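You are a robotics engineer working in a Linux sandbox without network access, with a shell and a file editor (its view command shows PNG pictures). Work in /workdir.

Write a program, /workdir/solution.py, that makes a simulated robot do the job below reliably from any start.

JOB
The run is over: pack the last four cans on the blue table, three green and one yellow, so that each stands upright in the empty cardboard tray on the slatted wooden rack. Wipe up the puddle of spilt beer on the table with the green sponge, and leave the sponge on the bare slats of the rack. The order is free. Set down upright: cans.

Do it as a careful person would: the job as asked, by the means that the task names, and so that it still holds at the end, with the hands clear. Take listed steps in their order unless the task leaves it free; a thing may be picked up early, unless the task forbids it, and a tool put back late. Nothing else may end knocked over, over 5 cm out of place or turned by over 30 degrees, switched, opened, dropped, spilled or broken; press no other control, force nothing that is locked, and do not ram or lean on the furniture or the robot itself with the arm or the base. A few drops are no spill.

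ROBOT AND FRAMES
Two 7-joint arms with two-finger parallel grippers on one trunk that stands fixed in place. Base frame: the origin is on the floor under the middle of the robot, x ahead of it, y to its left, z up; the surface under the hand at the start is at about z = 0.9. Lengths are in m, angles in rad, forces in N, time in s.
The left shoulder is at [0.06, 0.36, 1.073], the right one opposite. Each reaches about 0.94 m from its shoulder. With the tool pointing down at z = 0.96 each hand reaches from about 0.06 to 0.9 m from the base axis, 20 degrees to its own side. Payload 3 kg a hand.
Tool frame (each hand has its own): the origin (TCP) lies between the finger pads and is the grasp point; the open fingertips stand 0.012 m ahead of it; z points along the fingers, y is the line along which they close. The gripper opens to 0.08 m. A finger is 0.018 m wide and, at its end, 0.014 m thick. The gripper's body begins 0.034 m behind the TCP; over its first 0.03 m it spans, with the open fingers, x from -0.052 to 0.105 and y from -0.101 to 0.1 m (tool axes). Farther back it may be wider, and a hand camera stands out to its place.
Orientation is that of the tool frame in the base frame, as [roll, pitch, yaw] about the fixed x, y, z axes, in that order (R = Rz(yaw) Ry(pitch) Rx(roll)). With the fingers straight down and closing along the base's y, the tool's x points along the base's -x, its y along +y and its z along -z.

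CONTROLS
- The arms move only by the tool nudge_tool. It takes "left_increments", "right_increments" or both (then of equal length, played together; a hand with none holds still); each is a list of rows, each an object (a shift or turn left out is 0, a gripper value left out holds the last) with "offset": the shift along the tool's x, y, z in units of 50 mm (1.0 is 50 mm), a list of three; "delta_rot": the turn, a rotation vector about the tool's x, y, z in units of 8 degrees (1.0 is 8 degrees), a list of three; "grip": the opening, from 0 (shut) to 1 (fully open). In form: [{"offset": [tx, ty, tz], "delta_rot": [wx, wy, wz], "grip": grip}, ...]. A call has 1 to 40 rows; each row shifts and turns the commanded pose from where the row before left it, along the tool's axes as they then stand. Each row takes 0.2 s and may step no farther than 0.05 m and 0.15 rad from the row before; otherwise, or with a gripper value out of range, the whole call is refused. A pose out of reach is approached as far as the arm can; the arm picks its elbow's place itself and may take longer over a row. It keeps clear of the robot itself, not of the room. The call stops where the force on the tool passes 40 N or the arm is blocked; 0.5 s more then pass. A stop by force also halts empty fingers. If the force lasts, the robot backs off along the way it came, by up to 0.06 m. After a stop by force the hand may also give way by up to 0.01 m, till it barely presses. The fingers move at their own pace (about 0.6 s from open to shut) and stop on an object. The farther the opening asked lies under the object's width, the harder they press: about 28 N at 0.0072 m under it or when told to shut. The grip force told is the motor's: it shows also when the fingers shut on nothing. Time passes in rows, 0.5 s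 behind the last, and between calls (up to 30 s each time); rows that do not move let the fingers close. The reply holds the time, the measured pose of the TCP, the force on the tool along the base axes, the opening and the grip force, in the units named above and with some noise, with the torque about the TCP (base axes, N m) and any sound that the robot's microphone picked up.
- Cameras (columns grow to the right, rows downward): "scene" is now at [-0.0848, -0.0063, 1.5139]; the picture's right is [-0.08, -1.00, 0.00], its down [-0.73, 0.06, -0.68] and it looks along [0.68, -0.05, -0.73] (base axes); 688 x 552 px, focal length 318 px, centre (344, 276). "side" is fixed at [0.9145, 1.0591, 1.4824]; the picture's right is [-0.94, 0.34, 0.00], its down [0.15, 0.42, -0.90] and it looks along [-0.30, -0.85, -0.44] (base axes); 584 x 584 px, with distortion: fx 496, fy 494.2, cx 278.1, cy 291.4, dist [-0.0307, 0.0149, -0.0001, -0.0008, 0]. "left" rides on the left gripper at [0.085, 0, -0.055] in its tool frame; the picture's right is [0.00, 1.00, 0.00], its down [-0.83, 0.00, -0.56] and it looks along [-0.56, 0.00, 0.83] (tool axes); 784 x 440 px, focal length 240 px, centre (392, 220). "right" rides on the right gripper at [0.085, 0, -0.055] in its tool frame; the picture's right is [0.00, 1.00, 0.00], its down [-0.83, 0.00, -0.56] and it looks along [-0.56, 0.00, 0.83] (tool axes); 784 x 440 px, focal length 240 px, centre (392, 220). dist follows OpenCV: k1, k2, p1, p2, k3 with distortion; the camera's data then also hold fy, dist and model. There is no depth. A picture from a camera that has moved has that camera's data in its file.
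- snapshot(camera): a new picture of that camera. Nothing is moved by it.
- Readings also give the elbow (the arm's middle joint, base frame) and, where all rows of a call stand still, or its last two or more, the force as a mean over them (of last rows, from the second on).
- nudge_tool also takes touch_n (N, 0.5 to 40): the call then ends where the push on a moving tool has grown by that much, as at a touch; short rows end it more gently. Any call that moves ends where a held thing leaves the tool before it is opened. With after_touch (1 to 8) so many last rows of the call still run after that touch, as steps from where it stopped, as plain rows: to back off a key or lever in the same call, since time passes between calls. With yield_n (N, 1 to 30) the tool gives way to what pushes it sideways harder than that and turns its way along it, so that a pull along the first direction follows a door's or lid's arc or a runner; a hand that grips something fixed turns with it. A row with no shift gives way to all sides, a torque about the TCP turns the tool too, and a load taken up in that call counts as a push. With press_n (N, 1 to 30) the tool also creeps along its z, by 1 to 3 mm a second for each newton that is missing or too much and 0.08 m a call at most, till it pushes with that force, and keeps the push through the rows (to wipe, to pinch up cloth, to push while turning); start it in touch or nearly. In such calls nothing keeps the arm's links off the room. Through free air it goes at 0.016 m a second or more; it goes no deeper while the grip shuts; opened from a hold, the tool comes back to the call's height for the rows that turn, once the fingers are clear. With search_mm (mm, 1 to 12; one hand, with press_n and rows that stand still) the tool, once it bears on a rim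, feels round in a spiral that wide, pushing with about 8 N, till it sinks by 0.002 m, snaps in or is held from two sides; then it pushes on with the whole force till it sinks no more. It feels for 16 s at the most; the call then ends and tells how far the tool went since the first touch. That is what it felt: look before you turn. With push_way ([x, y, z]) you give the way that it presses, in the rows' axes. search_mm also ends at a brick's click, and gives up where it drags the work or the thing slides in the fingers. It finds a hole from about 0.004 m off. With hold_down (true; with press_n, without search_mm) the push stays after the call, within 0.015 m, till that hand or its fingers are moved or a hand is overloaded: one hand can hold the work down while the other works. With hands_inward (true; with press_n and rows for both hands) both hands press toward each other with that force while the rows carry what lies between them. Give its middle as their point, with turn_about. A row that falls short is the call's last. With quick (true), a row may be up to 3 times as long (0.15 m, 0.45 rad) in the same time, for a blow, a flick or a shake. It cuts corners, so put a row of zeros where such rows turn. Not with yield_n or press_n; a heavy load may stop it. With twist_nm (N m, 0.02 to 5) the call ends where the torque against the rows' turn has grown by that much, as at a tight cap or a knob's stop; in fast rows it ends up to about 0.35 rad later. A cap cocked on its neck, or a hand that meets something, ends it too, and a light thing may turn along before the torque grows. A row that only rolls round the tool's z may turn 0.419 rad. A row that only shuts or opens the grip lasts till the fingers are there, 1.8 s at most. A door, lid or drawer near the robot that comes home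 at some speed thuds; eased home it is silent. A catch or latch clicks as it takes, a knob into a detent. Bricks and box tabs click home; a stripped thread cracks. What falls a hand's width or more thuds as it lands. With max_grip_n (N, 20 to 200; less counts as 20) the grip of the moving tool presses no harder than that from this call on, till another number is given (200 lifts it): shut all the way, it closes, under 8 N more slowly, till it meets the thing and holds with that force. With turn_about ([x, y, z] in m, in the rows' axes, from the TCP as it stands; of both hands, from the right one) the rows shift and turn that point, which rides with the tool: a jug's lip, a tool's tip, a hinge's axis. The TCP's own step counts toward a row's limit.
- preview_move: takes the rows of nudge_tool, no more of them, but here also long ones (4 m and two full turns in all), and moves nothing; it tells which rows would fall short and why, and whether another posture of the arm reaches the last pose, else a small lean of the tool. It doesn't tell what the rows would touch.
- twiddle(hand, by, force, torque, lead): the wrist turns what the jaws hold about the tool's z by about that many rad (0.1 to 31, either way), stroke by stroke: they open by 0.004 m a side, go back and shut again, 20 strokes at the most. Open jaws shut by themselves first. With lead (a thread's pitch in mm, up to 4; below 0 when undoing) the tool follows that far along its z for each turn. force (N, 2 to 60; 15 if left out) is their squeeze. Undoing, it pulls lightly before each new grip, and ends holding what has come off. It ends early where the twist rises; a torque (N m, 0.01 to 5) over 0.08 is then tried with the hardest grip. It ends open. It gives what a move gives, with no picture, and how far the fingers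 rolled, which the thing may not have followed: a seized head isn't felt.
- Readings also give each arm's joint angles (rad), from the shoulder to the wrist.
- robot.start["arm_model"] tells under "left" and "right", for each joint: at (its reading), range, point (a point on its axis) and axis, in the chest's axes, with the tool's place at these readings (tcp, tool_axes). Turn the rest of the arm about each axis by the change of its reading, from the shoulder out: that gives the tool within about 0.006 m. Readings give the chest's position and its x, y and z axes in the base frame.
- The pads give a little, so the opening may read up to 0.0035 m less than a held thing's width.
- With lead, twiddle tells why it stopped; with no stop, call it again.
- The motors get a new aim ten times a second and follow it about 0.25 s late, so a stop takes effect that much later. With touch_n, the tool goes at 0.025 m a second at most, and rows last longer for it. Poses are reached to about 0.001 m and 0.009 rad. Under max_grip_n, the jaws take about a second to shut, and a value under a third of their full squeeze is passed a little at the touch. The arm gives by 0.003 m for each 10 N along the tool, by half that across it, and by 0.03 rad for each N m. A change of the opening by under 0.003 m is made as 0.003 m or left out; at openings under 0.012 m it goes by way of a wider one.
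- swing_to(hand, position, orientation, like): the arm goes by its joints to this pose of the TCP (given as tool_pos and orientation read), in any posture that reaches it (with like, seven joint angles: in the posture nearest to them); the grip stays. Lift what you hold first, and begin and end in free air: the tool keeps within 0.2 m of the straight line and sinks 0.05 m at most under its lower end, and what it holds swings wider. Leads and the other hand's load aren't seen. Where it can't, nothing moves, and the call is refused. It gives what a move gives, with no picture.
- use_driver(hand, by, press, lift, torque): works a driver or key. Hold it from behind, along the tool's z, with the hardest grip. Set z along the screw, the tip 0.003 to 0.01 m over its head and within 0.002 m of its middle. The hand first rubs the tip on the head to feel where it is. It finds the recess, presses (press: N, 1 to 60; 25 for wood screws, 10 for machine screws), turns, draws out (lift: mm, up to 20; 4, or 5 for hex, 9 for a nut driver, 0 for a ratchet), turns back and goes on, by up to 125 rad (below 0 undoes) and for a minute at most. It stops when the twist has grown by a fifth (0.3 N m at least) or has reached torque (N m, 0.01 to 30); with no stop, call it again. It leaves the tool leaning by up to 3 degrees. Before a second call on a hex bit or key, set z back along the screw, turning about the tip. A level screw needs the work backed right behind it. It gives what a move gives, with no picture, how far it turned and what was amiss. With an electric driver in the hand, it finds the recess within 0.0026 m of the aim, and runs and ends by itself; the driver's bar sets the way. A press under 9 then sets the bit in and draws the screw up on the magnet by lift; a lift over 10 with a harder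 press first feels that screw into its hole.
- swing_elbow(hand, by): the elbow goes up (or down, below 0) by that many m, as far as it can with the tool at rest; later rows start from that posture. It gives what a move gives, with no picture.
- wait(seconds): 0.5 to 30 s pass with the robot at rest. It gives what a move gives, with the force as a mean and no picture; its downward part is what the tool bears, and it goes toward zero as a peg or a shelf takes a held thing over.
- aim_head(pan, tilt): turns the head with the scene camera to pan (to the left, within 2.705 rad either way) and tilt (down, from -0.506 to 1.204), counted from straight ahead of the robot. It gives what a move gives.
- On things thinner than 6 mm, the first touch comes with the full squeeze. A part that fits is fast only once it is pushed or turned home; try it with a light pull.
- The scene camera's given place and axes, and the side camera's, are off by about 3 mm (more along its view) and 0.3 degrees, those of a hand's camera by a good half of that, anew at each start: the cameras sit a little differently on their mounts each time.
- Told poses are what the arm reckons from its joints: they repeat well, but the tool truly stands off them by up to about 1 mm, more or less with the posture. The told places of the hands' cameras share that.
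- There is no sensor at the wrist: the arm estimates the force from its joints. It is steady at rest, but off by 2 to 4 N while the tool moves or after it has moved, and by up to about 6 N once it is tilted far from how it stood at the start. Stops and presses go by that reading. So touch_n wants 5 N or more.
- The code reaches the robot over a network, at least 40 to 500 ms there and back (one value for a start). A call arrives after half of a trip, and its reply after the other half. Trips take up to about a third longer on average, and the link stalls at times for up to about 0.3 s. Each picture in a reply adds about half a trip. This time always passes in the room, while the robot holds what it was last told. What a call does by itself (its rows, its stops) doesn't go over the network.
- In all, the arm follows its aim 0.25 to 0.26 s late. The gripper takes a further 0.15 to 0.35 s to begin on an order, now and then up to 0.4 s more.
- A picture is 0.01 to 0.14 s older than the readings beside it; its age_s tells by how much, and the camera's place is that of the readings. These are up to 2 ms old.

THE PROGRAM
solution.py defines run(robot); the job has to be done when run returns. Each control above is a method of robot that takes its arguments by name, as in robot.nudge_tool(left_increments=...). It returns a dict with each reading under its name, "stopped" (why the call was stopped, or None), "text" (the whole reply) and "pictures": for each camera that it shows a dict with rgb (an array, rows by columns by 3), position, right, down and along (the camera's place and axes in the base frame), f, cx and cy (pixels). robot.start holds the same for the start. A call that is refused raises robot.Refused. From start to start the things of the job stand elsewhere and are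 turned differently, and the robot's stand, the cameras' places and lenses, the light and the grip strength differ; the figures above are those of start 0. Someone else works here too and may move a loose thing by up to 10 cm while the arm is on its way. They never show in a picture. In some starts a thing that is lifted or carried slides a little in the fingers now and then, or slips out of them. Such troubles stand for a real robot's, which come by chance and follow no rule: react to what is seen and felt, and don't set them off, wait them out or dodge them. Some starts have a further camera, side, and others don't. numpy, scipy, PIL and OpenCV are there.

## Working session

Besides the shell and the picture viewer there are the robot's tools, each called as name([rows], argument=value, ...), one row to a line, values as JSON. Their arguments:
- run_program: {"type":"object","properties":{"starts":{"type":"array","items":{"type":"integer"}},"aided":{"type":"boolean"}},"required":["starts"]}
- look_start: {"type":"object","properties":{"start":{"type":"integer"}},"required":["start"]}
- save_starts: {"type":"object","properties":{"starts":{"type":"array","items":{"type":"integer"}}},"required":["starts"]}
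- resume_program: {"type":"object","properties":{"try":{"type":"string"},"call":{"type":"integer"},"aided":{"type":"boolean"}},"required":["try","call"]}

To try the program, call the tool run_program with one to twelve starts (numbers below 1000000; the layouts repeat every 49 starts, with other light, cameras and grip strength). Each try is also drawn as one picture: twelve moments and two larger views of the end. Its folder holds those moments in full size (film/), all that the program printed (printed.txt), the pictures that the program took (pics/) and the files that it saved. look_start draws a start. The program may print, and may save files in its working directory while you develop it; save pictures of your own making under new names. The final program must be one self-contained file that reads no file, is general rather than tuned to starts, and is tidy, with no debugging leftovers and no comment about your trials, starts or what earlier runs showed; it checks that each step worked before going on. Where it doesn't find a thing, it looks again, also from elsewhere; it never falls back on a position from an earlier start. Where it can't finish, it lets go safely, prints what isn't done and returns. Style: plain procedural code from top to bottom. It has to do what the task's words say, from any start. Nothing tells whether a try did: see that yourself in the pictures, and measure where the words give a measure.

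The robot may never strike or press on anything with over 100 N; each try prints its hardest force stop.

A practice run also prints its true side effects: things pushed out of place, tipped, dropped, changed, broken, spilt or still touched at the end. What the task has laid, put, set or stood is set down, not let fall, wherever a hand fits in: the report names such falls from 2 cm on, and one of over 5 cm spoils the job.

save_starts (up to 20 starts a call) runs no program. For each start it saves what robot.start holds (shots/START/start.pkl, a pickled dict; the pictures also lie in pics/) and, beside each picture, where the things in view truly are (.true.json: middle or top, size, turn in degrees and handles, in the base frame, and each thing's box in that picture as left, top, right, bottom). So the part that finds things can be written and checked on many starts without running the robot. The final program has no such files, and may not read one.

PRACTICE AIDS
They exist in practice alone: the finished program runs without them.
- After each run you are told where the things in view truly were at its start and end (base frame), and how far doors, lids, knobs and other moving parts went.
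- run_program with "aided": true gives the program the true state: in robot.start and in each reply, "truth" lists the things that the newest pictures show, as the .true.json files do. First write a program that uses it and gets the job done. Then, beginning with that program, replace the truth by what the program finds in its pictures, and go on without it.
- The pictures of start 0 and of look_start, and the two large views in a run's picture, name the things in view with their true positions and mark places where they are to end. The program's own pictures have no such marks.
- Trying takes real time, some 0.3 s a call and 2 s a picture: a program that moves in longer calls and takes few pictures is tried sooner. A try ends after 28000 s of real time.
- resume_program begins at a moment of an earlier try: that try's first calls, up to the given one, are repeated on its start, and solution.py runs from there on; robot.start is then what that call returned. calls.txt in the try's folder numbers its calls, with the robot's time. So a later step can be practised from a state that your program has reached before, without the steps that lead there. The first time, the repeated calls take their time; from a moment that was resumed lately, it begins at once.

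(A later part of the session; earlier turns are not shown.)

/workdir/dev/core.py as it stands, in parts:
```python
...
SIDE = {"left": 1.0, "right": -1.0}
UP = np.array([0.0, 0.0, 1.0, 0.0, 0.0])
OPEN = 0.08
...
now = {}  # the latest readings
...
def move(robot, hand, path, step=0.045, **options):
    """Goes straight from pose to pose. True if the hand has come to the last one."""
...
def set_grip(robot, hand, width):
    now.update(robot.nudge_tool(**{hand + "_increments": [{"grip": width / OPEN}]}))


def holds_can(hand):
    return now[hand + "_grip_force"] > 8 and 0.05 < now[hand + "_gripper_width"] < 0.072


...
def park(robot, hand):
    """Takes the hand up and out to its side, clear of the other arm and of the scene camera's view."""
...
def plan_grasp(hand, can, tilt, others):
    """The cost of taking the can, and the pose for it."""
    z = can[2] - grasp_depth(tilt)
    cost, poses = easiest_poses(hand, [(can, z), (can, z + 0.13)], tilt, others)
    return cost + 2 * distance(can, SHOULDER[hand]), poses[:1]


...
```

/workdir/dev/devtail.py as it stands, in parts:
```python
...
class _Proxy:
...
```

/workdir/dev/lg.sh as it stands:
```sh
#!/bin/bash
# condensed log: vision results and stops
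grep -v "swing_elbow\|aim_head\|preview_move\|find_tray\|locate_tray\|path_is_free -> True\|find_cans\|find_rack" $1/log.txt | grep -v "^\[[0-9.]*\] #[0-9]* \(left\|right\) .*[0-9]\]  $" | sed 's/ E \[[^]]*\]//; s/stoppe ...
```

```bash
cd /workdir/runs; for s in 102 103 104; do echo == $s; ../dev/lg.sh 014_start$s | grep -v "snapshot\|lower_till\|sponge\|puddle" | awk '/pack_can -> True/{n++} n>=3' | awk '!(/TRUE/ && seen[$3 $4 $5]++)' | if [ $s = 102 ]; then tail -16; else head -40; fi; done; grep -h -B3 -A3 "#126 \|#140 " 014_start101/log.txt | cut -c1-130
```

```text
== 102
[309.2] find_fallen -> [0.4409, 0.1841, 0.975, 0.9]
[311.1] end_detail -> 0.037467577
[332.1] #180 left 12 {'touch_n': 5} [0.45, 0.1738, 0.9365] F [0.3, 1.1, -2.6] w 0.0651 43.5 STOP r 11 (left hand): touch
[336.1] shift_fallen -> True
[343.5]    TRUE G [0.45, 0.17, 0.933] tilt 90 dir 4.1
[343.5] find_fallen -> [0.4513, 0.1682, 0.95, 0.9]
[345.1] end_detail -> 0.06710537
[369.4] #193 left 12 {'touch_n': 5} [0.4495, 0.1754, 0.9365] F [-0.6, 2.1, -4.0] w 0.0653 44.3 STOP r 12 (left hand): touch
[373.5] shift_fallen -> True
[376.5]    TRUE G [0.452, 0.173, 0.933] tilt 90 dir 0.96
[376.5] find_fallen -> [0.4525, 0.1698, 0.95, 0.9]
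[378.1] end_detail -> 0.03264818
[391.0] #205 left 5 {'touch_n': 5} [0.5189, 0.2636, 1.0364] F [0.9, 0.5, -6.9] w 0.0651 43.5 STOP r 3 (left hand): touch
[393.3] tip_up -> None
[398.1] stand_up -> None
[398.1] plan_packing -> ()
== 103
[266.0] pack_can -> True
[271.1]    TRUE G [0.266, 0.317, 0.033] tilt 90 dir 4.05
[271.1] find_fallen -> None
[271.1] find_fallen -> None
[271.1] find_fallen -> None
[278.4] find_fallen -> None
[282.4] find_fallen -> None
[293.8] find_fallen -> None
[302.7] find_fallen -> None
[311.6] find_fallen -> None
[311.6] plan_packing -> ()
[330.5] #170 left 13 {'touch_n': 5} [0.4417, 0.1802, 0.9208] F [-0.6, -0.6, 2.5] w 0.0266 14.6 STOP r 11 (left hand): touch
[346.5] #175 left 13 {'touch_n': 5} [0.7614, 0.3616, 0.9618] F [0.5, 0.3, 2.3] w 0.0266 14.6 STOP r 12 (left hand): touch
[359.0] beer_is_gone -> True
[359.0] find_fallen -> None
[359.0] find_fallen -> None
[359.0] find_fallen -> None
[366.6] find_fallen -> None
[370.6] find_fallen -> None
[381.8] find_fallen -> None
[390.6] find_fallen -> None
[399.5] find_fallen -> None
[399.5] plan_packing -> ()
== 104
[168.8] pack_can -> True
[173.8]    TRUE G [0.452, 0.031, 0.933] tilt 90 dir 0.79
[173.8] find_fallen -> None
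[173.8] find_fallen -> None
[173.8] find_fallen -> [0.4653, 0.0585, 0.875, 0.9]
[173.8] plan_packing -> ()
[173.8] find_clear_place -> (left, left, [0.4506, 0.2824, 1.2152, 0.9])
[182.8] find_fallen -> [0.4532, 0.0274, 0.85, 0.9]
[204.3] #96 left 11 {'touch_n': 5} [0.4515, 0.2827, 0.9364] F [0.0, -0.1, -4.5] w 0.0655 27.6 STOP r 10 (left hand): touch
[208.8] shift_fallen -> True
[212.5]    TRUE G [0.449, 0.286, 0.933] tilt 90 dir 1.19
[212.5] find_fallen -> [0.4539, 0.2854, 1.2, 0.9]
[215.1] end_detail -> 0.04854854
[242.2] #109 left 12 {'touch_n': 5} [0.4505, 0.2826, 0.9371] F [-0.4, -1.1, -3.1] w 0.065 29.3 STOP r 11 (left hand): touch
[246.9] shift_fallen -> True
[250.7]    TRUE G [0.451, 0.285, 0.933] tilt 90 dir 4.36
[250.7] find_fallen -> [0.4452, 0.2851, 1.125, 0.9]
[253.2] end_detail -> 0.0249681
[268.6] #121 left 5 {'touch_n': 5} [0.4938, 0.3891, 1.0377] F [-0.1, -0.8, -2.6] w 0.065 28.2 STOP r 2 (left hand): touch
[271.5] tip_up -> None
[277.0] stand_up -> None
[277.0] plan_packing -> ()
[298.4] #139 left 13 {'touch_n': 5} [0.4439, 0.0962, 0.9203] F [-1.2, -0.6, 0.9] w 0.0276 13.3 STOP r 11 (left hand): touch
[314.1] #144 left 13 {'touch_n': 5} [0.7619, 0.3587, 0.9627] F [1.2, -1.4, 2.2] w 0.0276 13.8 STOP r 11 (left hand): touch
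[325.9] beer_is_gone -> True
[325.9] plan_packing -> ()
[242.8] #123 left 8  [0.4673, 0.3658, 0.997] F [-0.3, -1.3, -0.3] w 0.08 0.0 E [0.0718, 0.3409, 1.3989]  
[246.0] #124 left 13 {'touch_n': 8} [0.4673, 0.3657, 0.9377] F [2.9, 0.1, -0.5] w 0.08 0.1 E [0.1149, 0.341, 1.3941]  
[249.4] #125 left 1  [0.4673, 0.3656, 0.9376] F [3.6, -0.1, -0.4] w 0.0653 20.6 E [0.1149, 0.341, 1.3941]  
[251.1] #126 left 25  [0.4665, 0.4177, 1.0118] F [2.8, -0.4, 1.0] w 0.0552 0.2 E [0.0302, 0.3732, 1.398] STOP stopped in row 12 (l
[254.1] #127 left 1  [0.4662, 0.4176, 1.0114] F [2.4, 0.0, 0.7] w 0.0797 0.0 E [0.0302, 0.3732, 1.398]  
[255.9] tip_up -> None
[255.9] #128 left 6  [0.4664, 0.4184, 1.1701] F [0.5, -1.0, 0.1] w 0.0797 0.1 E [-0.013, 0.3739, 1.3909]  
--
[270.6] #137 left 8 {'touch_n': 8} [0.4691, 0.4435, 1.0076] F [2.0, -2.6, 0.0] w 0.0797 0.1 E [0.0489, 0.3281, 1.398]  
[277.0] #138 left 15 {'touch_n': 8} [0.4689, 0.4437, 0.9372] F [2.3, 0.1, 0.4] w 0.0797 0.1 E [0.093, 0.349, 1.3981]  
[280.8] #139 left 1  [0.4688, 0.4442, 0.9371] F [2.1, -2.0, 0.8] w 0.065 21.0 E [0.0931, 0.3499, 1.3979]  
[282.7] #140 left 29  [0.5026, 0.5533, 1.0014] F [1.8, 0.9, -1.3] w 0.028 0.1 E [0.106, 0.3791, 1.396] STOP stopped in row 25 (lef
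[288.2] #141 left 1  [0.5025, 0.5533, 1.0014] F [1.5, 0.7, -1.7] w 0.0797 0.1 E [0.106, 0.3791, 1.396]  
[290.0] shift_fallen -> False
[290.0] #142 left 6  [0.5027, 0.5531, 1.1706] F [3.0, -1.1, -0.6] w 0.0797 0.1 E [0.0629, 0.3611, 1.4]  
```

```bash
cd /workdir/runs; ../dev/lg.sh 014_start103 | grep -v "snapshot\|lower_till\|sponge\|puddle" | awk '!(/TRUE/ && seen[$3 $4 $5]++)' | head -8 | cut -c1-140; grep -h "left the tool" */log.txt | wc -l;  for d in 0*; do [ -f $d/log.txt ] && grep -h "lower_till_touch ->" $d/log.txt | awk -v d=$d '{if ($4>0.003 || $4<-0.004) print d,$1,$4}'; done; grep -h "lower_till_touch ->" 0*/log.txt | wc -l
cd ../dev; cat > exp_slide.py <<'E'

def run(robot):
    robot = _Proxy(robot); now.update(robot.start)
    for hand in SIDE: park(robot, hand)
    hand = 'left'; t0 = now['time']; out = []
    def yellow(cam):
        return [t for t in robot.snapshot(camera=cam)['truth'] if t['name'] == 'pilsner can']
    y = yellow('scene')
    if not y: y = yellow('left')
    for cycle in range(7):
        if not y or y[0].get('tilt', 0) > 10: print('lying'); break
        can = np.append(y[0]['centre'][:2], 1.057)
        g, = plan_grasp(hand, can, 0.0, [])[1]
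        move(robot, hand, [g + 0.08 * UP, g + 0.04 * UP]); move(robot, hand, [g], step=0.015); set_grip(robot, hand, 0); f = now['left_grip_force']
        t1 = now['time']; line = []
        for k in range(4):
            d = np.array([0.0, 0.05 * (-1) ** k, 0.05, 0.3 * (-1) ** k, 0])
            move(robot, hand, [g + 0.05 * UP, g + d, g + 0.05 * UP], step=0.012)
            y = yellow(hand)
            if now['stopped'] or not holds_can(hand): line.append(f"LOST t={now['time'] - t1:.1f} w={now['left_gripper_width']}"); break
            line.append(f"{1000 * (now['left_tool_pos'][2] - y[0]['centre'][2] - 0.0485):.0f}mm/{y[0].get('tilt', 0)}deg" if y else '?')
        else: move(robot, hand, [g + 0.002 * UP], step=0.01, touch_n=6)
        print(cycle, f, *line)
        set_grip(robot, hand, OPEN); move(robot, hand, [g + 0.09 * UP]); y = yellow(hand)
E
cat core.py devtail.py exp_slide.py > ../solution.py
```

```text
[22.7] #11 wait 
[33.6] TOPPLED at [0.562 0.04 ]
[38.0]    TRUE G [0.266, 0.317, 0.033] tilt 90 dir 4.05
[50.5] find_fallen -> None
[50.5] find_fallen -> None
[50.5] find_fallen -> None
[57.2] find_fallen -> None
[61.1] find_fallen -> None
7
009_start85 [130.2] -0.0074
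009_start85 [247.9] 0.0071
012_start15 [108.2] 0.0036
012_start85 [173.8] 0.0237
012_start85 [215.0] 0.0135
014_start102 [260.7] 0.0117
73
```

run_program(starts=[101,51,85,15], aided=true)

```text
start 101: the program ran to its end; ended at 129 s after 75 calls; force stops 0; side effects: sample can tipped; sponge was laid on the spill, not wiped over it; picture: runs/015_start101/film.png
truly, at the start (base frame, m): dark ale can middle [0.347, -0.124, 0.978], turned 111.0 degrees; empty tray top [0.762, -0.121, 0.945], turned -89.0 degrees; dark ale can middle [0.336, -0.279, 0.978], turned 5.0 degrees; dark ale can middle [0.348, -0.35, 0.978], turned 38.0 degrees; pilsner can middle [0.425, 0.089, 0.978], turned 46.0 degrees; sponge middle [0.527, 0.271, 0.916]; slatted rack top [0.83, 0.095, 0.942], turned -90.0 degrees; can tab middle [0.417, 0.096, 1.054], turned to -0.0 degrees (shut 0.0, open 85.0); can tab middle [0.353, -0.133, 1.054], turned to -0.0 degrees (shut 0.0, open 85.0); can tab middle [0.328, -0.271, 1.054], turned to -0.0 degrees (shut 0.0, open 85.0); can tab middle [0.34, -0.356, 1.054], turned to -0.0 degrees (shut 0.0, open 85.0); scale power key middle [0.526, -0.246, 0.924], slid to -0.0 (shut 0.0, open 0.002); digital scale middle [0.516, -0.18, 0.917], turned 41.0 degrees; scale zero key middle [0.58, -0.198, 0.924], slid to -0.0 (shut 0.0, open 0.002); empty tray middle [0.762, -0.121, 0.979], turned -89.0 degrees
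truly, at the end (base frame, m): dark ale can middle [0.347, -0.124, 0.978], turned 111.0 degrees; empty tray top [0.762, -0.121, 0.945], turned -89.0 degrees; dark ale can middle [0.336, -0.279, 0.978], turned 5.0 degrees; dark ale can middle [0.348, -0.35, 0.978], turned 38.0 degrees; pilsner can middle [0.451, 0.172, 0.933], turned -14.0 degrees; sponge middle [0.527, 0.271, 0.916]; slatted rack top [0.83, 0.095, 0.942], turned -90.0 degrees; can tab middle [0.353, -0.133, 1.054], turned to -0.0 degrees (shut 0.0, open 85.0); can tab middle [0.34, -0.356, 1.054], turned to -0.0 degrees (shut 0.0, open 85.0); digital scale middle [0.516, -0.18, 0.917], turned 41.0 degrees; can tab middle [0.328, -0.271, 1.054], turned to -0.0 degrees (shut 0.0, open 85.0); scale zero key middle [0.58, -0.198, 0.924], slid to -0.0 (shut 0.0, open 0.002); far outfeed clamp knob middle [0.448, -0.79, 1.007], turned to 0.0 degrees (shut 0.0, open 180.0); scale power key middle [0.526, -0.246, 0.924], slid to -0.0 (shut 0.0, open 0.002); empty tray middle [0.762, -0.121, 0.979], turned -89.0 degrees
truly, parts that move: can tab turns from 0 (shut) to 85 (open) degrees: -0 at the start, -0 to -0 on the way, -0 at the end; can tab turns from 0 (shut) to 85 (open) degrees: -0 at the start, -0 to -0 on the way, -0 at the end; can tab turns from 0 (shut) to 85 (open) degrees: -0 at the start, -0 to -0 on the way, -0 at the end; can tab turns from 0 (shut) to 85 (open) degrees: -0 at the start, -0 to -0 on the way, -0 at the end; scale power key slides from 0 (shut) to 2 (open) mm: -0 at the start, -0 to -0 on the way, -0 at the end; scale zero key slides from 0 (shut) to 2 (open) mm: -0 at the start, -0 to -0 on the way, -0 at the end; red stop button slides from 0 (shut) to 5 (open) mm: -0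 at the start, -0 to -0 on the way, -0 at the end; far outfeed clamp knob turns from 0 (shut) to 180 (open) degrees: 0 at the start, 0 to 0 on the way, 0 at the end
0 21.0 -0mm/0deg -1mm/0deg -1mm/0deg -1mm/0deg
1 21.0 -1mm/0deg -0mm/0deg -1mm/0deg -1mm/0deg
2 20.9 -0mm/0deg -0mm/0deg -0mm/0deg 0mm/0deg
3 20.6 -0mm/0deg 0mm/0deg 0mm/0deg -1mm/1deg
4 20.9 -0mm/1deg LOST t=6.2 w=0.0
lying

start 51: the program ran to its end; ended at 157 s after 110 calls; force stops 0; side effects: sponge was laid on the spill, not wiped over it; picture: runs/015_start51/film.png
truly, at the start (base frame, m): dark ale can middle [0.386, -0.212, 0.978], turned -124.0 degrees; empty tray top [0.812, -0.171, 0.945], turned -89.0 degrees; dark ale can middle [0.386, -0.329, 0.978], turned 5.0 degrees; dark ale can middle [0.398, -0.4, 0.978], turned 38.0 degrees; pilsner can middle [0.398, 0.157, 0.978], turned -50.0 degrees; sponge middle [0.498, 0.339, 0.916]; slatted rack top [0.88, 0.045, 0.942], turned -90.0 degrees; can tab middle [0.378, -0.321, 1.054], turned to -0.0 degrees (shut 0.0, open 85.0); can tab middle [0.39, -0.406, 1.054], turned to -0.0 degrees (shut 0.0, open 85.0); can tab middle [0.39, -0.202, 1.054], turned to -0.0 degrees (shut 0.0, open 85.0); can tab middle [0.406, 0.164, 1.054], turned to -0.0 degrees (shut 0.0, open 85.0); scale power key middle [0.576, -0.295, 0.924], slid to -0.0 (shut 0.0, open 0.002); digital scale middle [0.566, -0.23, 0.917], turned 41.0 degrees; scale zero key middle [0.63, -0.248, 0.924], slid to -0.0 (shut 0.0, open 0.002); empty tray middle [0.812, -0.171, 0.979], turned -89.0 degrees
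truly, at the end (base frame, m): dark ale can middle [0.386, -0.212, 0.978], turned -124.0 degrees; empty tray top [0.812, -0.171, 0.945], turned -89.0 degrees; dark ale can middle [0.386, -0.329, 0.978], turned 5.0 degrees; dark ale can middle [0.398, -0.4, 0.978], turned 38.0 degrees; pilsner can middle [0.399, 0.154, 0.978], turned -49.0 degrees; sponge middle [0.498, 0.339, 0.916]; slatted rack top [0.88, 0.045, 0.942], turned -90.0 degrees; can tab middle [0.407, 0.161, 1.054], turned to -0.0 degrees (shut 0.0, open 85.0); can tab middle [0.39, -0.406, 1.054], turned to -0.0 degrees (shut 0.0, open 85.0); can tab middle [0.378, -0.321, 1.054], turned to -0.0 degrees (shut 0.0, open 85.0); can tab middle [0.39, -0.202, 1.054], turned to -0.0 degrees (shut 0.0, open 85.0); near outfeed clamp knob middle [0.302, -0.84, 1.007], turned to 0.0 degrees (shut 0.0, open 180.0); far outfeed clamp knob middle [0.498, -0.84, 1.007], turned to 0.0 degrees (shut 0.0, open 180.0)
truly, parts that move: can tab turns from 0 (shut) to 85 (open) degrees: -0 at the start, -0 to -0 on the way, -0 at the end; can tab turns from 0 (shut) to 85 (open) degrees: -0 at the start, -0 to -0 on the way, -0 at the end; can tab turns from 0 (shut) to 85 (open) degrees: -0 at the start, -0 to -0 on the way, -0 at the end; can tab turns from 0 (shut) to 85 (open) degrees: -0 at the start, -0 to -0 on the way, -0 at the end; scale power key slides from 0 (shut) to 2 (open) mm: -0 at the start, -0 to -0 on the way, -0 at the end; scale zero key slides from 0 (shut) to 2 (open) mm: -0 at the start, -0 to -0 on the way, -0 at the end; near outfeed clamp knob turns from 0 (shut) to 180 (open) degrees: 0 at the start, 0 to 0 on the way, 0 at the end; far outfeed clamp knob turns from 0 (shut) to 180 (open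) degrees: 0 at the start, 0 to 0 on the way, 0 at the end
0 37.3 0mm/0deg -0mm/0deg -0mm/1deg -0mm/0deg
1 37.3 -0mm/1deg -1mm/0deg -0mm/0deg -0mm/0deg
2 37.7 -0mm/0deg -0mm/0deg -1mm/0deg -1mm/0deg
3 37.1 -1mm/0deg -1mm/0deg -0mm/0deg -0mm/0deg
4 37.2 0mm/0deg -0mm/0deg -0mm/0deg -0mm/0deg
5 36.5 -0mm/0deg 0mm/0deg 0mm/0deg 1mm/0deg
6 37.0 -1mm/0deg -1mm/0deg -1mm/0deg -1mm/1deg

start 85: the program ran to its end; ended at 57 s after 37 calls; force stops 0; side effects: sample can tipped; sponge was laid on the spill, not wiped over it; picture: runs/015_start85/film.png
truly, at the start (base frame, m): dark ale can middle [0.428, 0.197, 0.978], turned -38.0 degrees; empty tray top [0.695, 0.524, 0.945], turned -44.0 degrees; dark ale can middle [0.506, 0.111, 0.978], turned 50.0 degrees; dark ale can middle [0.564, 0.07, 0.978], turned 83.0 degrees; pilsner can middle [0.353, 0.479, 0.978], turned -32.0 degrees; sponge middle [0.196, 0.619, 0.916]; slatted rack top [0.59, 0.725, 0.942], turned -45.0 degrees; can tab middle [0.495, 0.111, 1.054], turned to -0.0 degrees (shut 0.0, open 85.0); can tab middle [0.563, 0.059, 1.054], turned to -0.0 degrees (shut 0.0, open 85.0); can tab middle [0.418, 0.203, 1.054], turned to -0.0 degrees (shut 0.0, open 85.0); can tab middle [0.358, 0.488, 1.054], turned to -0.0 degrees (shut 0.0, open 85.0); scale power key middle [0.616, 0.269, 0.924], slid to -0.0 (shut 0.0, open 0.002); digital scale middle [0.563, 0.309, 0.917], turned 86.0 degrees; empty tray middle [0.695, 0.524, 0.979], turned -44.0 degrees; scale zero key middle [0.621, 0.341, 0.924], slid to -0.0 (shut 0.0, open 0.002)
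truly, at the end (base frame, m): dark ale can middle [0.428, 0.197, 0.978], turned -38.0 degrees; empty tray top [0.695, 0.524, 0.945], turned -44.0 degrees; dark ale can middle [0.506, 0.111, 0.978], turned 50.0 degrees; dark ale can middle [0.564, 0.07, 0.978], turned 83.0 degrees; pilsner can middle [0.347, 0.427, 0.933], turned -5.0 degrees; sponge middle [0.196, 0.619, 0.916]; slatted rack top [0.59, 0.725, 0.942], turned -45.0 degrees; can tab middle [0.418, 0.203, 1.054], turned to -0.0 degrees (shut 0.0, open 85.0); digital scale middle [0.563, 0.309, 0.917], turned 86.0 degrees; scale zero key middle [0.621, 0.341, 0.924], slid to -0.0 (shut 0.0, open 0.002); empty tray middle [0.695, 0.524, 0.979], turned -44.0 degrees; scale power key middle [0.616, 0.269, 0.924], slid to -0.0 (shut 0.0, open 0.002); can tab middle [0.495, 0.111, 1.054], turned to -0.0 degrees (shut 0.0, open 85.0)
truly, parts that move: can tab turns from 0 (shut) to 85 (open) degrees: -0 at the start, -0 to -0 on the way, -0 at the end; can tab turns from 0 (shut) to 85 (open) degrees: -0 at the start, -0 to -0 on the way, -0 at the end; can tab turns from 0 (shut) to 85 (open) degrees: -0 at the start, -0 to -0 on the way, -0 at the end; can tab turns from 0 (shut) to 85 (open) degrees: -0 at the start, -0 to -0 on the way, -0 at the end; scale power key slides from 0 (shut) to 2 (open) mm: -0 at the start, -0 to -0 on the way, -0 at the end; scale zero key slides from 0 (shut) to 2 (open) mm: -0 at the start, -0 to -0 on the way, -0 at the end; can tab turns from 0 (shut) to 85 (open) degrees: -0 at the start, -0 to -0 on the way, -0 at the end; can tab turns from 0 (shut) to 85 (open) degrees: -0 at the start, -0 to -0 on the way, -0 at the end
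0 30.0 -0mm/0deg LOST t=5.5 w=0.0544
1 30.1 -1mm/0deg LOST t=7.7 w=0.0101
2 30.3 0mm/1deg 0mm/0deg LOST t=9.7 w=0.0283
lying

start 15: the program ran to its end; ended at 156 s after 97 calls; force stops 0; side effects: sponge was laid on the spill, not wiped over it; picture: runs/015_start15/film.png
truly, at the start (base frame, m): dark ale can middle [0.43, -0.115, 0.978], turned 11.0 degrees; empty tray top [0.862, -0.071, 0.945], turned -89.0 degrees; dark ale can middle [0.436, -0.229, 0.978], turned 5.0 degrees; dark ale can middle [0.448, -0.3, 0.978], turned 38.0 degrees; pilsner can middle [0.602, 0.182, 0.978], turned 97.0 degrees; sponge middle [0.568, 0.322, 0.916]; slatted rack top [0.93, 0.145, 0.942], turned -90.0 degrees; can tab middle [0.591, 0.181, 1.054], turned to -0.0 degrees (shut 0.0, open 85.0); can tab middle [0.428, -0.221, 1.054], turned to -0.0 degrees (shut 0.0, open 85.0); can tab middle [0.44, -0.306, 1.054], turned to -0.0 degrees (shut 0.0, open 85.0); can tab middle [0.42, -0.119, 1.054], turned to -0.0 degrees (shut 0.0, open 85.0); scale power key middle [0.626, -0.196, 0.924], slid to -0.0 (shut 0.0, open 0.002); scale zero key middle [0.68, -0.148, 0.924], slid to -0.0 (shut 0.0, open 0.002); digital scale middle [0.616, -0.13, 0.917], turned 41.0 degrees; empty tray middle [0.862, -0.071, 0.979], turned -89.0 degrees
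truly, at the end (base frame, m): dark ale can middle [0.43, -0.115, 0.978], turned 11.0 degrees; empty tray top [0.862, -0.071, 0.945], turned -89.0 degrees; dark ale can middle [0.436, -0.229, 0.978], turned 5.0 degrees; dark ale can middle [0.448, -0.3, 0.978], turned 38.0 degrees; pilsner can middle [0.603, 0.187, 0.978], turned 96.0 degrees; sponge middle [0.568, 0.322, 0.916]; slatted rack top [0.93, 0.145, 0.942], turned -90.0 degrees; can tab middle [0.592, 0.186, 1.054], turned to -0.0 degrees (shut 0.0, open 85.0); can tab middle [0.44, -0.306, 1.054], turned to -0.0 degrees (shut 0.0, open 85.0); can tab middle [0.428, -0.221, 1.054], turned to -0.0 degrees (shut 0.0, open 85.0); can tab middle [0.42, -0.119, 1.054], turned to -0.0 degrees (shut 0.0, open 85.0); digital scale middle [0.616, -0.13, 0.917], turned 41.0 degrees; empty tray middle [0.862, -0.071, 0.979], turned -89.0 degrees; scale zero key middle [0.68, -0.148, 0.924], slid to -0.0 (shut 0.0, open 0.002); far outfeed clamp knob middle [0.548, -0.74, 1.007], turned to 0.0 degrees (shut 0.0, open 180.0); scale power key middle [0.626, -0.196, 0.924], slid to -0.0 (shut 0.0, open 0.002)
truly, parts that move: can tab turns from 0 (shut) to 85 (open) degrees: -0 at the start, -0 to -0 on the way, -0 at the end; can tab turns from 0 (shut) to 85 (open) degrees: -0 at the start, -0 to -0 on the way, -0 at the end; can tab turns from 0 (shut) to 85 (open) degrees: -0 at the start, -0 to -0 on the way, -0 at the end; can tab turns from 0 (shut) to 85 (open) degrees: -0 at the start, -0 to -0 on the way, -0 at the end; scale power key slides from 0 (shut) to 2 (open) mm: -0 at the start, -0 to -0 on the way, -0 at the end; scale zero key slides from 0 (shut) to 2 (open) mm: -0 at the start, -0 to -0 on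 the way, -0 at the end; far outfeed clamp knob turns from 0 (shut) to 180 (open) degrees: 0 at the start, 0 to 0 on the way, 0 at the end; can tab turns from 0 (shut) to 85 (open) degrees: -0 at the start, -0 to -0 on the way, -0 at the end
0 35.1 19mm/1deg 19mm/1deg 19mm/1deg 19mm/1deg
1 35.6 LOST t=3.1 w=0.0175
2 35.0 0mm/0deg 1mm/0deg 0mm/0deg -0mm/0deg
3 35.1 -1mm/0deg -0mm/0deg -1mm/0deg -1mm/0deg
4 34.7 -0mm/0deg LOST t=7.6 w=0.0
5 35.1 1mm/0deg 1mm/0deg 1mm/0deg 1mm/0deg
6 34.8 -1mm/0deg -0mm/0deg -1mm/0deg LOST t=13.9 w=0.0549
```

```bash
cd /workdir; ls; ls dev runs; cat dev/build.sh; wc -l dev/core.py; sed -n 1,330p dev/core.py
```

```text
dev
pics
runs
shots
solution.py
start0
dev:
a.png
aided_main.py
build.sh
cast.py
core.py
core_v1.py
crop.py
crop2.py
crop3.py
data.py
devtail.py
ed.py
ev_all.py
ev_can.py
ev_fall.py
ev_pud.py
ev_tr3.py
ev_tray.py
ev_tray2.py
exp_drop.py
exp_near.py
exp_pivot.py
exp_slide.py
exp_topple.py
feat.py
lg.sh
lib0.py
m1.png
m2.png
m2.py
masks.py
mont.py
motion.py
pud.py
pud2.py
pv.py
st2.py
stats.py
summ.py
t1.py
tile.py
tplan.py
up.py
util.py
vision.py

runs:
004_start36
005_start0
006_start0
007_start0
007_start32
007_start36
008_start1
008_start15
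008_start19
008_start24
008_start27
008_start3
008_start33
008_start9
009_start51
009_start81
009_start85
010_start1
010_start19
011_start1
012_start15
012_start51
012_start81
012_start85
013_start85
014_start101
014_start102
014_start103
014_start104
015_start101
015_start15
015_start51
015_start85
#!/bin/bash
cd /workdir/dev; if [ "$1" = final ]; then cp core.py ../solution.py; else cat core.py devtail.py > ../solution.py; fi; python -c "import ast;ast.parse(open('../solution.py').read())"; wc -l ../solution.py
915 dev/core.py
"""Packs four cans into the tray on the rack, wipes up the beer and leaves the sponge on the rack's slats.

A hand's pose is (x, y, z, heading, tilt): heading is the side on which its camera stands, and tilt swings
the fingers from straight down toward that side. A standing can is (x, y, height of its lid). The tray is
(x, y, direction across it away from the robot). The sponge and a fallen can are (x, y, direction of the long
side, height of the surface under them).
"""
from functools import lru_cache, partial
from itertools import product

import cv2
import numpy as np
from scipy.spatial.transform import Rotation

TABLE_Z = 0.90
SCALE_Z = 0.934
RACK_Z = 0.942
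TRAY_FLOOR_Z = 0.945
TRAY_RIM_Z = 1.016
TRAY_LENGTH, TRAY_DEPTH = 0.406, 0.271
CAN_COUNT = 4
CAN_R, LID_R, CAN_H = 0.033, 0.027, 0.157
SPONGE_LENGTH, SPONGE_WIDTH, SPONGE_H = 0.09, 0.06, 0.032
SPONGE_HOLD = 0.021  # the grasp point's height over the sponge's base

SIGHT = 0.8  # how far round the middle of a picture things are looked for
SHOULDER = {"left": np.array([0.06, 0.36, 1.073]), "right": np.array([0.06, -0.36, 1.073])}
NEAREST = 0.285  # how near to its shoulder a hand that points down can come on the table
SMOOTH = 0.026  # the most detail that a can's foot shows
SIDE = {"left": 1.0, "right": -1.0}
UP = np.array([0.0, 0.0, 1.0, 0.0, 0.0])
OPEN = 0.08
TILTS = (0.0, 0.22, 0.44, 0.66)
TRAY_SPOTS = ((-0.078, -0.143), (-0.078, -0.043), (-0.078, 0.043), (-0.078, 0.143),
              (0.015, -0.143), (0.015, 0.143))  # (inward, along) from the tray's middle
GATE = -0.19  # where, inward from the tray's middle, a can is raised over the wall
HAND_POINTS = np.array(
    [(x, y, -0.034) for x in np.linspace(-0.052, 0.105, 9) for y in np.linspace(-0.1, 0.1, 11)]
    + [(x, side * y, z) for x in (-0.009, 0.009) for side in (-1, 1)
       for y, z in ((0.04, 0.012), (0.054, 0.012), (0.059, -0.01), (0.065, -0.02), (0.068, -0.034))])

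now = {}  # the latest readings
casts = {}  # each camera's tint


# ---------------------------------------------------------------- geometry

def unit(angle):
    return np.stack([np.cos(angle), np.sin(angle)], -1)


def distance(a, b):
    return np.linalg.norm(a[..., :2] - b[..., :2], axis=-1)


def bearing(a, b):
    return np.arctan2(b[1] - a[1], b[0] - a[0])


def point_in(frame, inward, along):
    return frame[:2] + inward * unit(frame[2]) + along * unit(frame[2] + np.pi / 2)


def place_in(frame, xy):
    offset = xy[..., :2] - frame[:2]
    return offset @ unit(frame[2]), offset @ unit(frame[2] + np.pi / 2)


def gap_to_tray(tray, xy):
    """How far xy lies outside the tray's walls; below 0 inside."""
    inward, along = place_in(tray, xy)
    return np.maximum(np.abs(inward) - TRAY_DEPTH / 2, np.abs(along) - TRAY_LENGTH / 2)


def gap_to_lane(xy, a, b):
    share = np.clip((xy[:2] - a) @ (b - a) / ((b - a) @ (b - a)), 0, 1)
    return distance(xy, a + share * (b - a))


def grid(centre, reach, step, angle=0.0):
    ticks = np.arange(-round(reach / step), round(reach / step) + 1) * step
    return point_in(np.append(centre[:2], angle), ticks[:, None, None], ticks[None, :, None])


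def ring(radius, count=24):
    return radius * unit(np.arange(count) * 2 * np.pi / count)


def disc(radius, step):
    return cv2.getStructuringElement(cv2.MORPH_ELLIPSE, (2 * round(radius / step) + 1,) * 2)


# ---------------------------------------------------------------- moving

def pose(xy, z, heading, tilt=0.0):
    return np.array([xy[0], xy[1], z, heading, tilt])


def tool_axes(p):
    ch, sh, ct, st = np.cos(p[3]), np.sin(p[3]), np.cos(p[4]), np.sin(p[4])
    return np.array([[ct * ch, sh, st * ch], [ct * sh, -ch, st * sh], [st, 0.0, -ct]])


def arm_posture(hand, p):
    """The arm's stretch from shoulder to wrist and, roughly, its last joint's angle."""
    fingers = tool_axes(p)[:, 2]
    flange = p[:3] - 0.207 * fingers
    direction = bearing(SHOULDER[hand], flange)
    out = np.append(unit(direction), 0.0)
    out -= fingers * (out @ fingers)
    wrist = flange - 0.088 * out / np.linalg.norm(out)
    return np.linalg.norm(wrist - SHOULDER[hand]), SIDE[hand] * (p[3] - np.pi - direction)


def in_reach(hand, p):
    stretch, roll = arm_posture(hand, p)
    return 0.2 < stretch < 0.70 and -3.5 < roll < 1.9


def with_roll_near(hand, p, roll, period=2 * np.pi):
    """The pose turned by whole periods so that the last joint comes nearest to that angle."""
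    turns = np.round((roll - arm_posture(hand, p)[1]) / period)
    return pose(p, p[2], p[3] + SIDE[hand] * period * turns, p[4])


def measured_axes(hand):
    return Rotation.from_euler("xyz", now[hand + "_orientation"]).as_matrix()


def current_pose(hand):
    axes, at = measured_axes(hand), now[hand + "_tool_pos"]
    p = pose(at, at[2], np.arctan2(axes[0, 1], -axes[1, 1]), np.arcsin(axes[2, 0]))
    return with_roll_near(hand, p, now[hand + "_joint angles"][6])


def rows_for(hand, path, step, turn):
    last, axes = current_pose(hand), measured_axes(hand)
    rows = []
    for goal in path:
        way = goal - last
        count = int(np.ceil(max(np.linalg.norm(way[:3]) / step, (np.linalg.norm(way[3:]) + 0.01) / turn)))
        for p in np.linspace(last, goal, count + 1)[1:]:
            rotation = Rotation.from_matrix(axes.T @ tool_axes(p)).as_rotvec()
            rows.append({"offset": (axes.T @ (p - last)[:3] / 0.05).tolist(),
                         "delta_rot": (rotation / np.radians(8)).tolist()})
            last, axes = p, tool_axes(p)
    return rows


def move(robot, hand, path, step=0.045, **options):
    """Goes straight from pose to pose. True if the hand has come to the last one."""
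    rows = rows_for(hand, path, step, 0.14)
    for first in range(0, len(rows), 40):
        now.update(robot.nudge_tool(**{hand + "_increments": rows[first:first + 40]}, **options))
        if now["stopped"]:
            return False
    miss = current_pose(hand) - path[-1]
    return np.linalg.norm(miss[:3]) < 0.008 and np.abs(miss[3:]).max() < 0.05


def path_is_free(robot, hand, path):
    return hand + " hand would fall short" not in robot.preview_move(
        **{hand + "_increments": rows_for(hand, path, 0.3, 0.6)})


def lower_till_touch(robot, hand, p, below):
    """Lowers what is held to at most so far below the pose. Gives the touch's height over the pose."""
    move(robot, hand, [p + 0.02 * UP], step=0.005, touch_n=8)
    if not now["stopped"]:
        move(robot, hand, [p - below * UP], step=0.0025, touch_n=5)
    return current_pose(hand)[2] - p[2]


def set_grip(robot, hand, width):
    now.update(robot.nudge_tool(**{hand + "_increments": [{"grip": width / OPEN}]}))


def holds_can(hand):
    return now[hand + "_grip_force"] > 8 and 0.05 < now[hand + "_gripper_width"] < 0.072


def holds_sponge(hand):
    return now[hand + "_grip_force"] > 4 and now[hand + "_gripper_width"] < 0.06


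def rise(robot, hand, z):
    p = current_pose(hand)
    return p[2] > z - 0.005 or move(robot, hand, [pose(p, z, p[3], p[4])], step=0.03)


def park(robot, hand):
    """Takes the hand up and out to its side, clear of the other arm and of the scene camera's view."""
    rise(robot, hand, 1.17)
    pan = robot.start["head pan, tilt"][0]
    place = SHOULDER[hand][:2] + 0.36 * unit(pan + 0.5 * SIDE[hand])
    move(robot, hand, [pose(place, 1.30, pan + np.pi - SIDE[hand] * np.pi / 2)])
    now.update(robot.swing_elbow(hand=hand, by=0.2))


# ---------------------------------------------------------------- taking pictures

def colour_cast(picture):
    """The camera's tint, from the robot's grey parts at the foot of the picture."""
    rgb = np.asarray(picture["rgb"], np.float32)
    greys = np.log(rgb[-len(rgb) // 4::2, ::2].reshape(-1, 3) + 8)
    greys = greys[(greys.min(1) > np.log(50)) & (greys.max(1) < np.log(245))]
    greys -= greys.mean(1, keepdims=True)
    cast = np.median(greys, axis=0)
    for radius in (0.12, 0.08, 0.06):
        cast = greys[np.linalg.norm(greys - cast, axis=1) < radius].mean(0)
    return cast


def make_view(picture, cast):
    """The camera's data with white-balanced log colours and a mask for each kind of surface."""
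    rgb = np.asarray(picture["rgb"], np.float32)
    colour = np.log(cv2.GaussianBlur(rgb, (0, 0), 0.7) + 8) - cast
    light = colour.mean(2)
    green, blue = colour[..., 1] - colour[..., 0], colour[..., 2] - colour[..., 1]
    mint = (green > 0.08) & (green < 0.28) & (blue < -0.01) & (blue > -0.2)
    yellow = (blue < -0.35) & (green > 0.28 * blue) & (green < 0.05)
    label = (blue > 0.3) | ((green < -0.1) & (blue > 0.08))
    table = (green > 0.07) & (blue > 0.03)
    table_light = np.median(light[table]) if table.any() else 0.0
    masks = {
        "table": table,
        "paint": mint | yellow,
        "print": mint | yellow | label,
        "metal": ((np.hypot(green, blue) < 0.08) & (light > 4.2)) | (rgb.min(2) > 225),
        "sponge": (green > 0.22) & (blue < -0.13) & (light < 4.95),
        "brown": (green < -0.06) & (blue < -0.1) & (green < 0.3 * blue),
        "beer": (np.hypot(green + 0.02, blue + 0.03) < 0.1) & (light < table_light - 0.15),
    }
    view = {key: np.asarray(picture[key], float) for key in ("position", "right", "down", "along", "f", "cx", "cy")}
    view["middle"] = seen_at(view, view["position"] + view["along"], TABLE_Z)[:2]
    return {**view, "colour": colour, **{name: mask.astype(np.float32) for name, mask in masks.items()}}


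def seen_at(view, point, z):
    """Where the line of sight through the point meets that height."""
    camera = view["position"]
    return camera + (point - camera) * (z - camera[2]) / (point[2] - camera[2])


def pixels(view, xy, z):
    ray = np.concatenate([xy, np.broadcast_to(z, xy.shape[:-1])[..., None]], -1) - view["position"]
    scale = view["f"] / np.maximum(ray @ view["along"], 1e-3)
    return np.stack([view["cx"] - 0.5 + scale * (ray @ view["right"]),
                     view["cy"] - 0.5 + scale * (ray @ view["down"])], -1).astype(np.float32)


def sample(view, layer, xy, z):
    """The layer's values where the points xy (rows x columns x 2) at height z show."""
    return cv2.remap(view[layer], pixels(view, xy, z), None, cv2.INTER_LINEAR)


def share_around(view, layer, xy, z, radius):
    return sample(view, layer, xy[None, None, :2] + ring(radius), z).mean()


def look(robot, camera):
    return make_view(robot.snapshot(camera=camera)["pictures"][camera], casts[camera])


def look_from_above(robot, xy):
    """A picture of that place by the nearer hand, which is parked again afterward."""
    hand = min(SIDE, key=lambda name: distance(SHOULDER[name], xy))
    direction = bearing(SHOULDER[hand], xy)
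    stand = SHOULDER[hand][:2] + np.clip(distance(SHOULDER[hand], xy) - 0.14, 0.35, 0.72) * unit(direction)
    move(robot, hand, [with_roll_near(hand, pose(stand, 1.30, direction, 0.6), -np.pi)])
    view = look(robot, hand)
    park(robot, hand)
    return view


def views_round(robot):
    """Pictures of the table from one place after another, for as long as they are asked for."""
    for camera in ("scene", "left", "right"):
        yield look(robot, camera)
    pan, tilt = robot.start["head pan, tilt"]
    for turn in (0.4, -0.4):
        robot.aim_head(pan=pan + turn, tilt=tilt)
        view = look(robot, "scene")
        now.update(robot.aim_head(pan=pan, tilt=tilt))
        yield view
    for turn in (0.0, 0.6, -0.6):
        yield look_from_above(robot, 0.6 * unit(pan + turn))


def search(robot, finder):
    for view in views_round(robot):
        found = finder(view)
        if found is not None:
            return found
    return None


# ---------------------------------------------------------------- finding things

def share_on_wall(view, layer, centres, top, depths):
    """For cans at these centres, the share of the wall toward the camera that shows this surface."""
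    to_camera = view["position"][:2] - centres[:, None]
    facing = np.arctan2(to_camera[..., 1], to_camera[..., 0]) + np.linspace(-1.1, 1.1, 11)
    wall = centres[:, None] + (CAN_R - 0.001) * unit(facing)
    return np.mean([sample(view, layer, wall, top - depth).mean(1) for depth in depths], axis=0)


def lid_scores(view, centres, top):
    """How well each centre fits a bare lid over a painted shoulder."""
    metal = sample(view, "metal", centres[:, None] + np.vstack([ring(0.01, 6), ring(0.021, 16)]), top).mean(1)
    return metal * share_on_wall(view, "paint", centres, top, (0.011, 0.018)) ** 2


def find_lids(view, top, centre, reach):
    """The cans whose lids would lie at that height, the clearest first."""
    points = grid(centre, reach, 0.003)
    metal = cv2.blur(sample(view, "metal", points, top), (11, 11))
    paint = cv2.blur(sample(view, "paint", points, top), (27, 27))
    points = points[(metal > 0.7) & (paint > 0.04) & (points[..., 0] > 0.1)][:30000]
    scores = lid_scores(view, points, top) if len(points) else np.zeros(1)
    cans = []
    while scores.max() > 0.4:
        near = distance(points, points[scores.argmax()]) < 0.05
        cans.append(np.append(points[near & (scores > 0.9 * scores.max())].mean(0), top))
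        scores[near] = 0
    return cans


def fit_rim(view, can):
    """How clearly a rim shows near that can in a close picture, and the can's exact place."""
```

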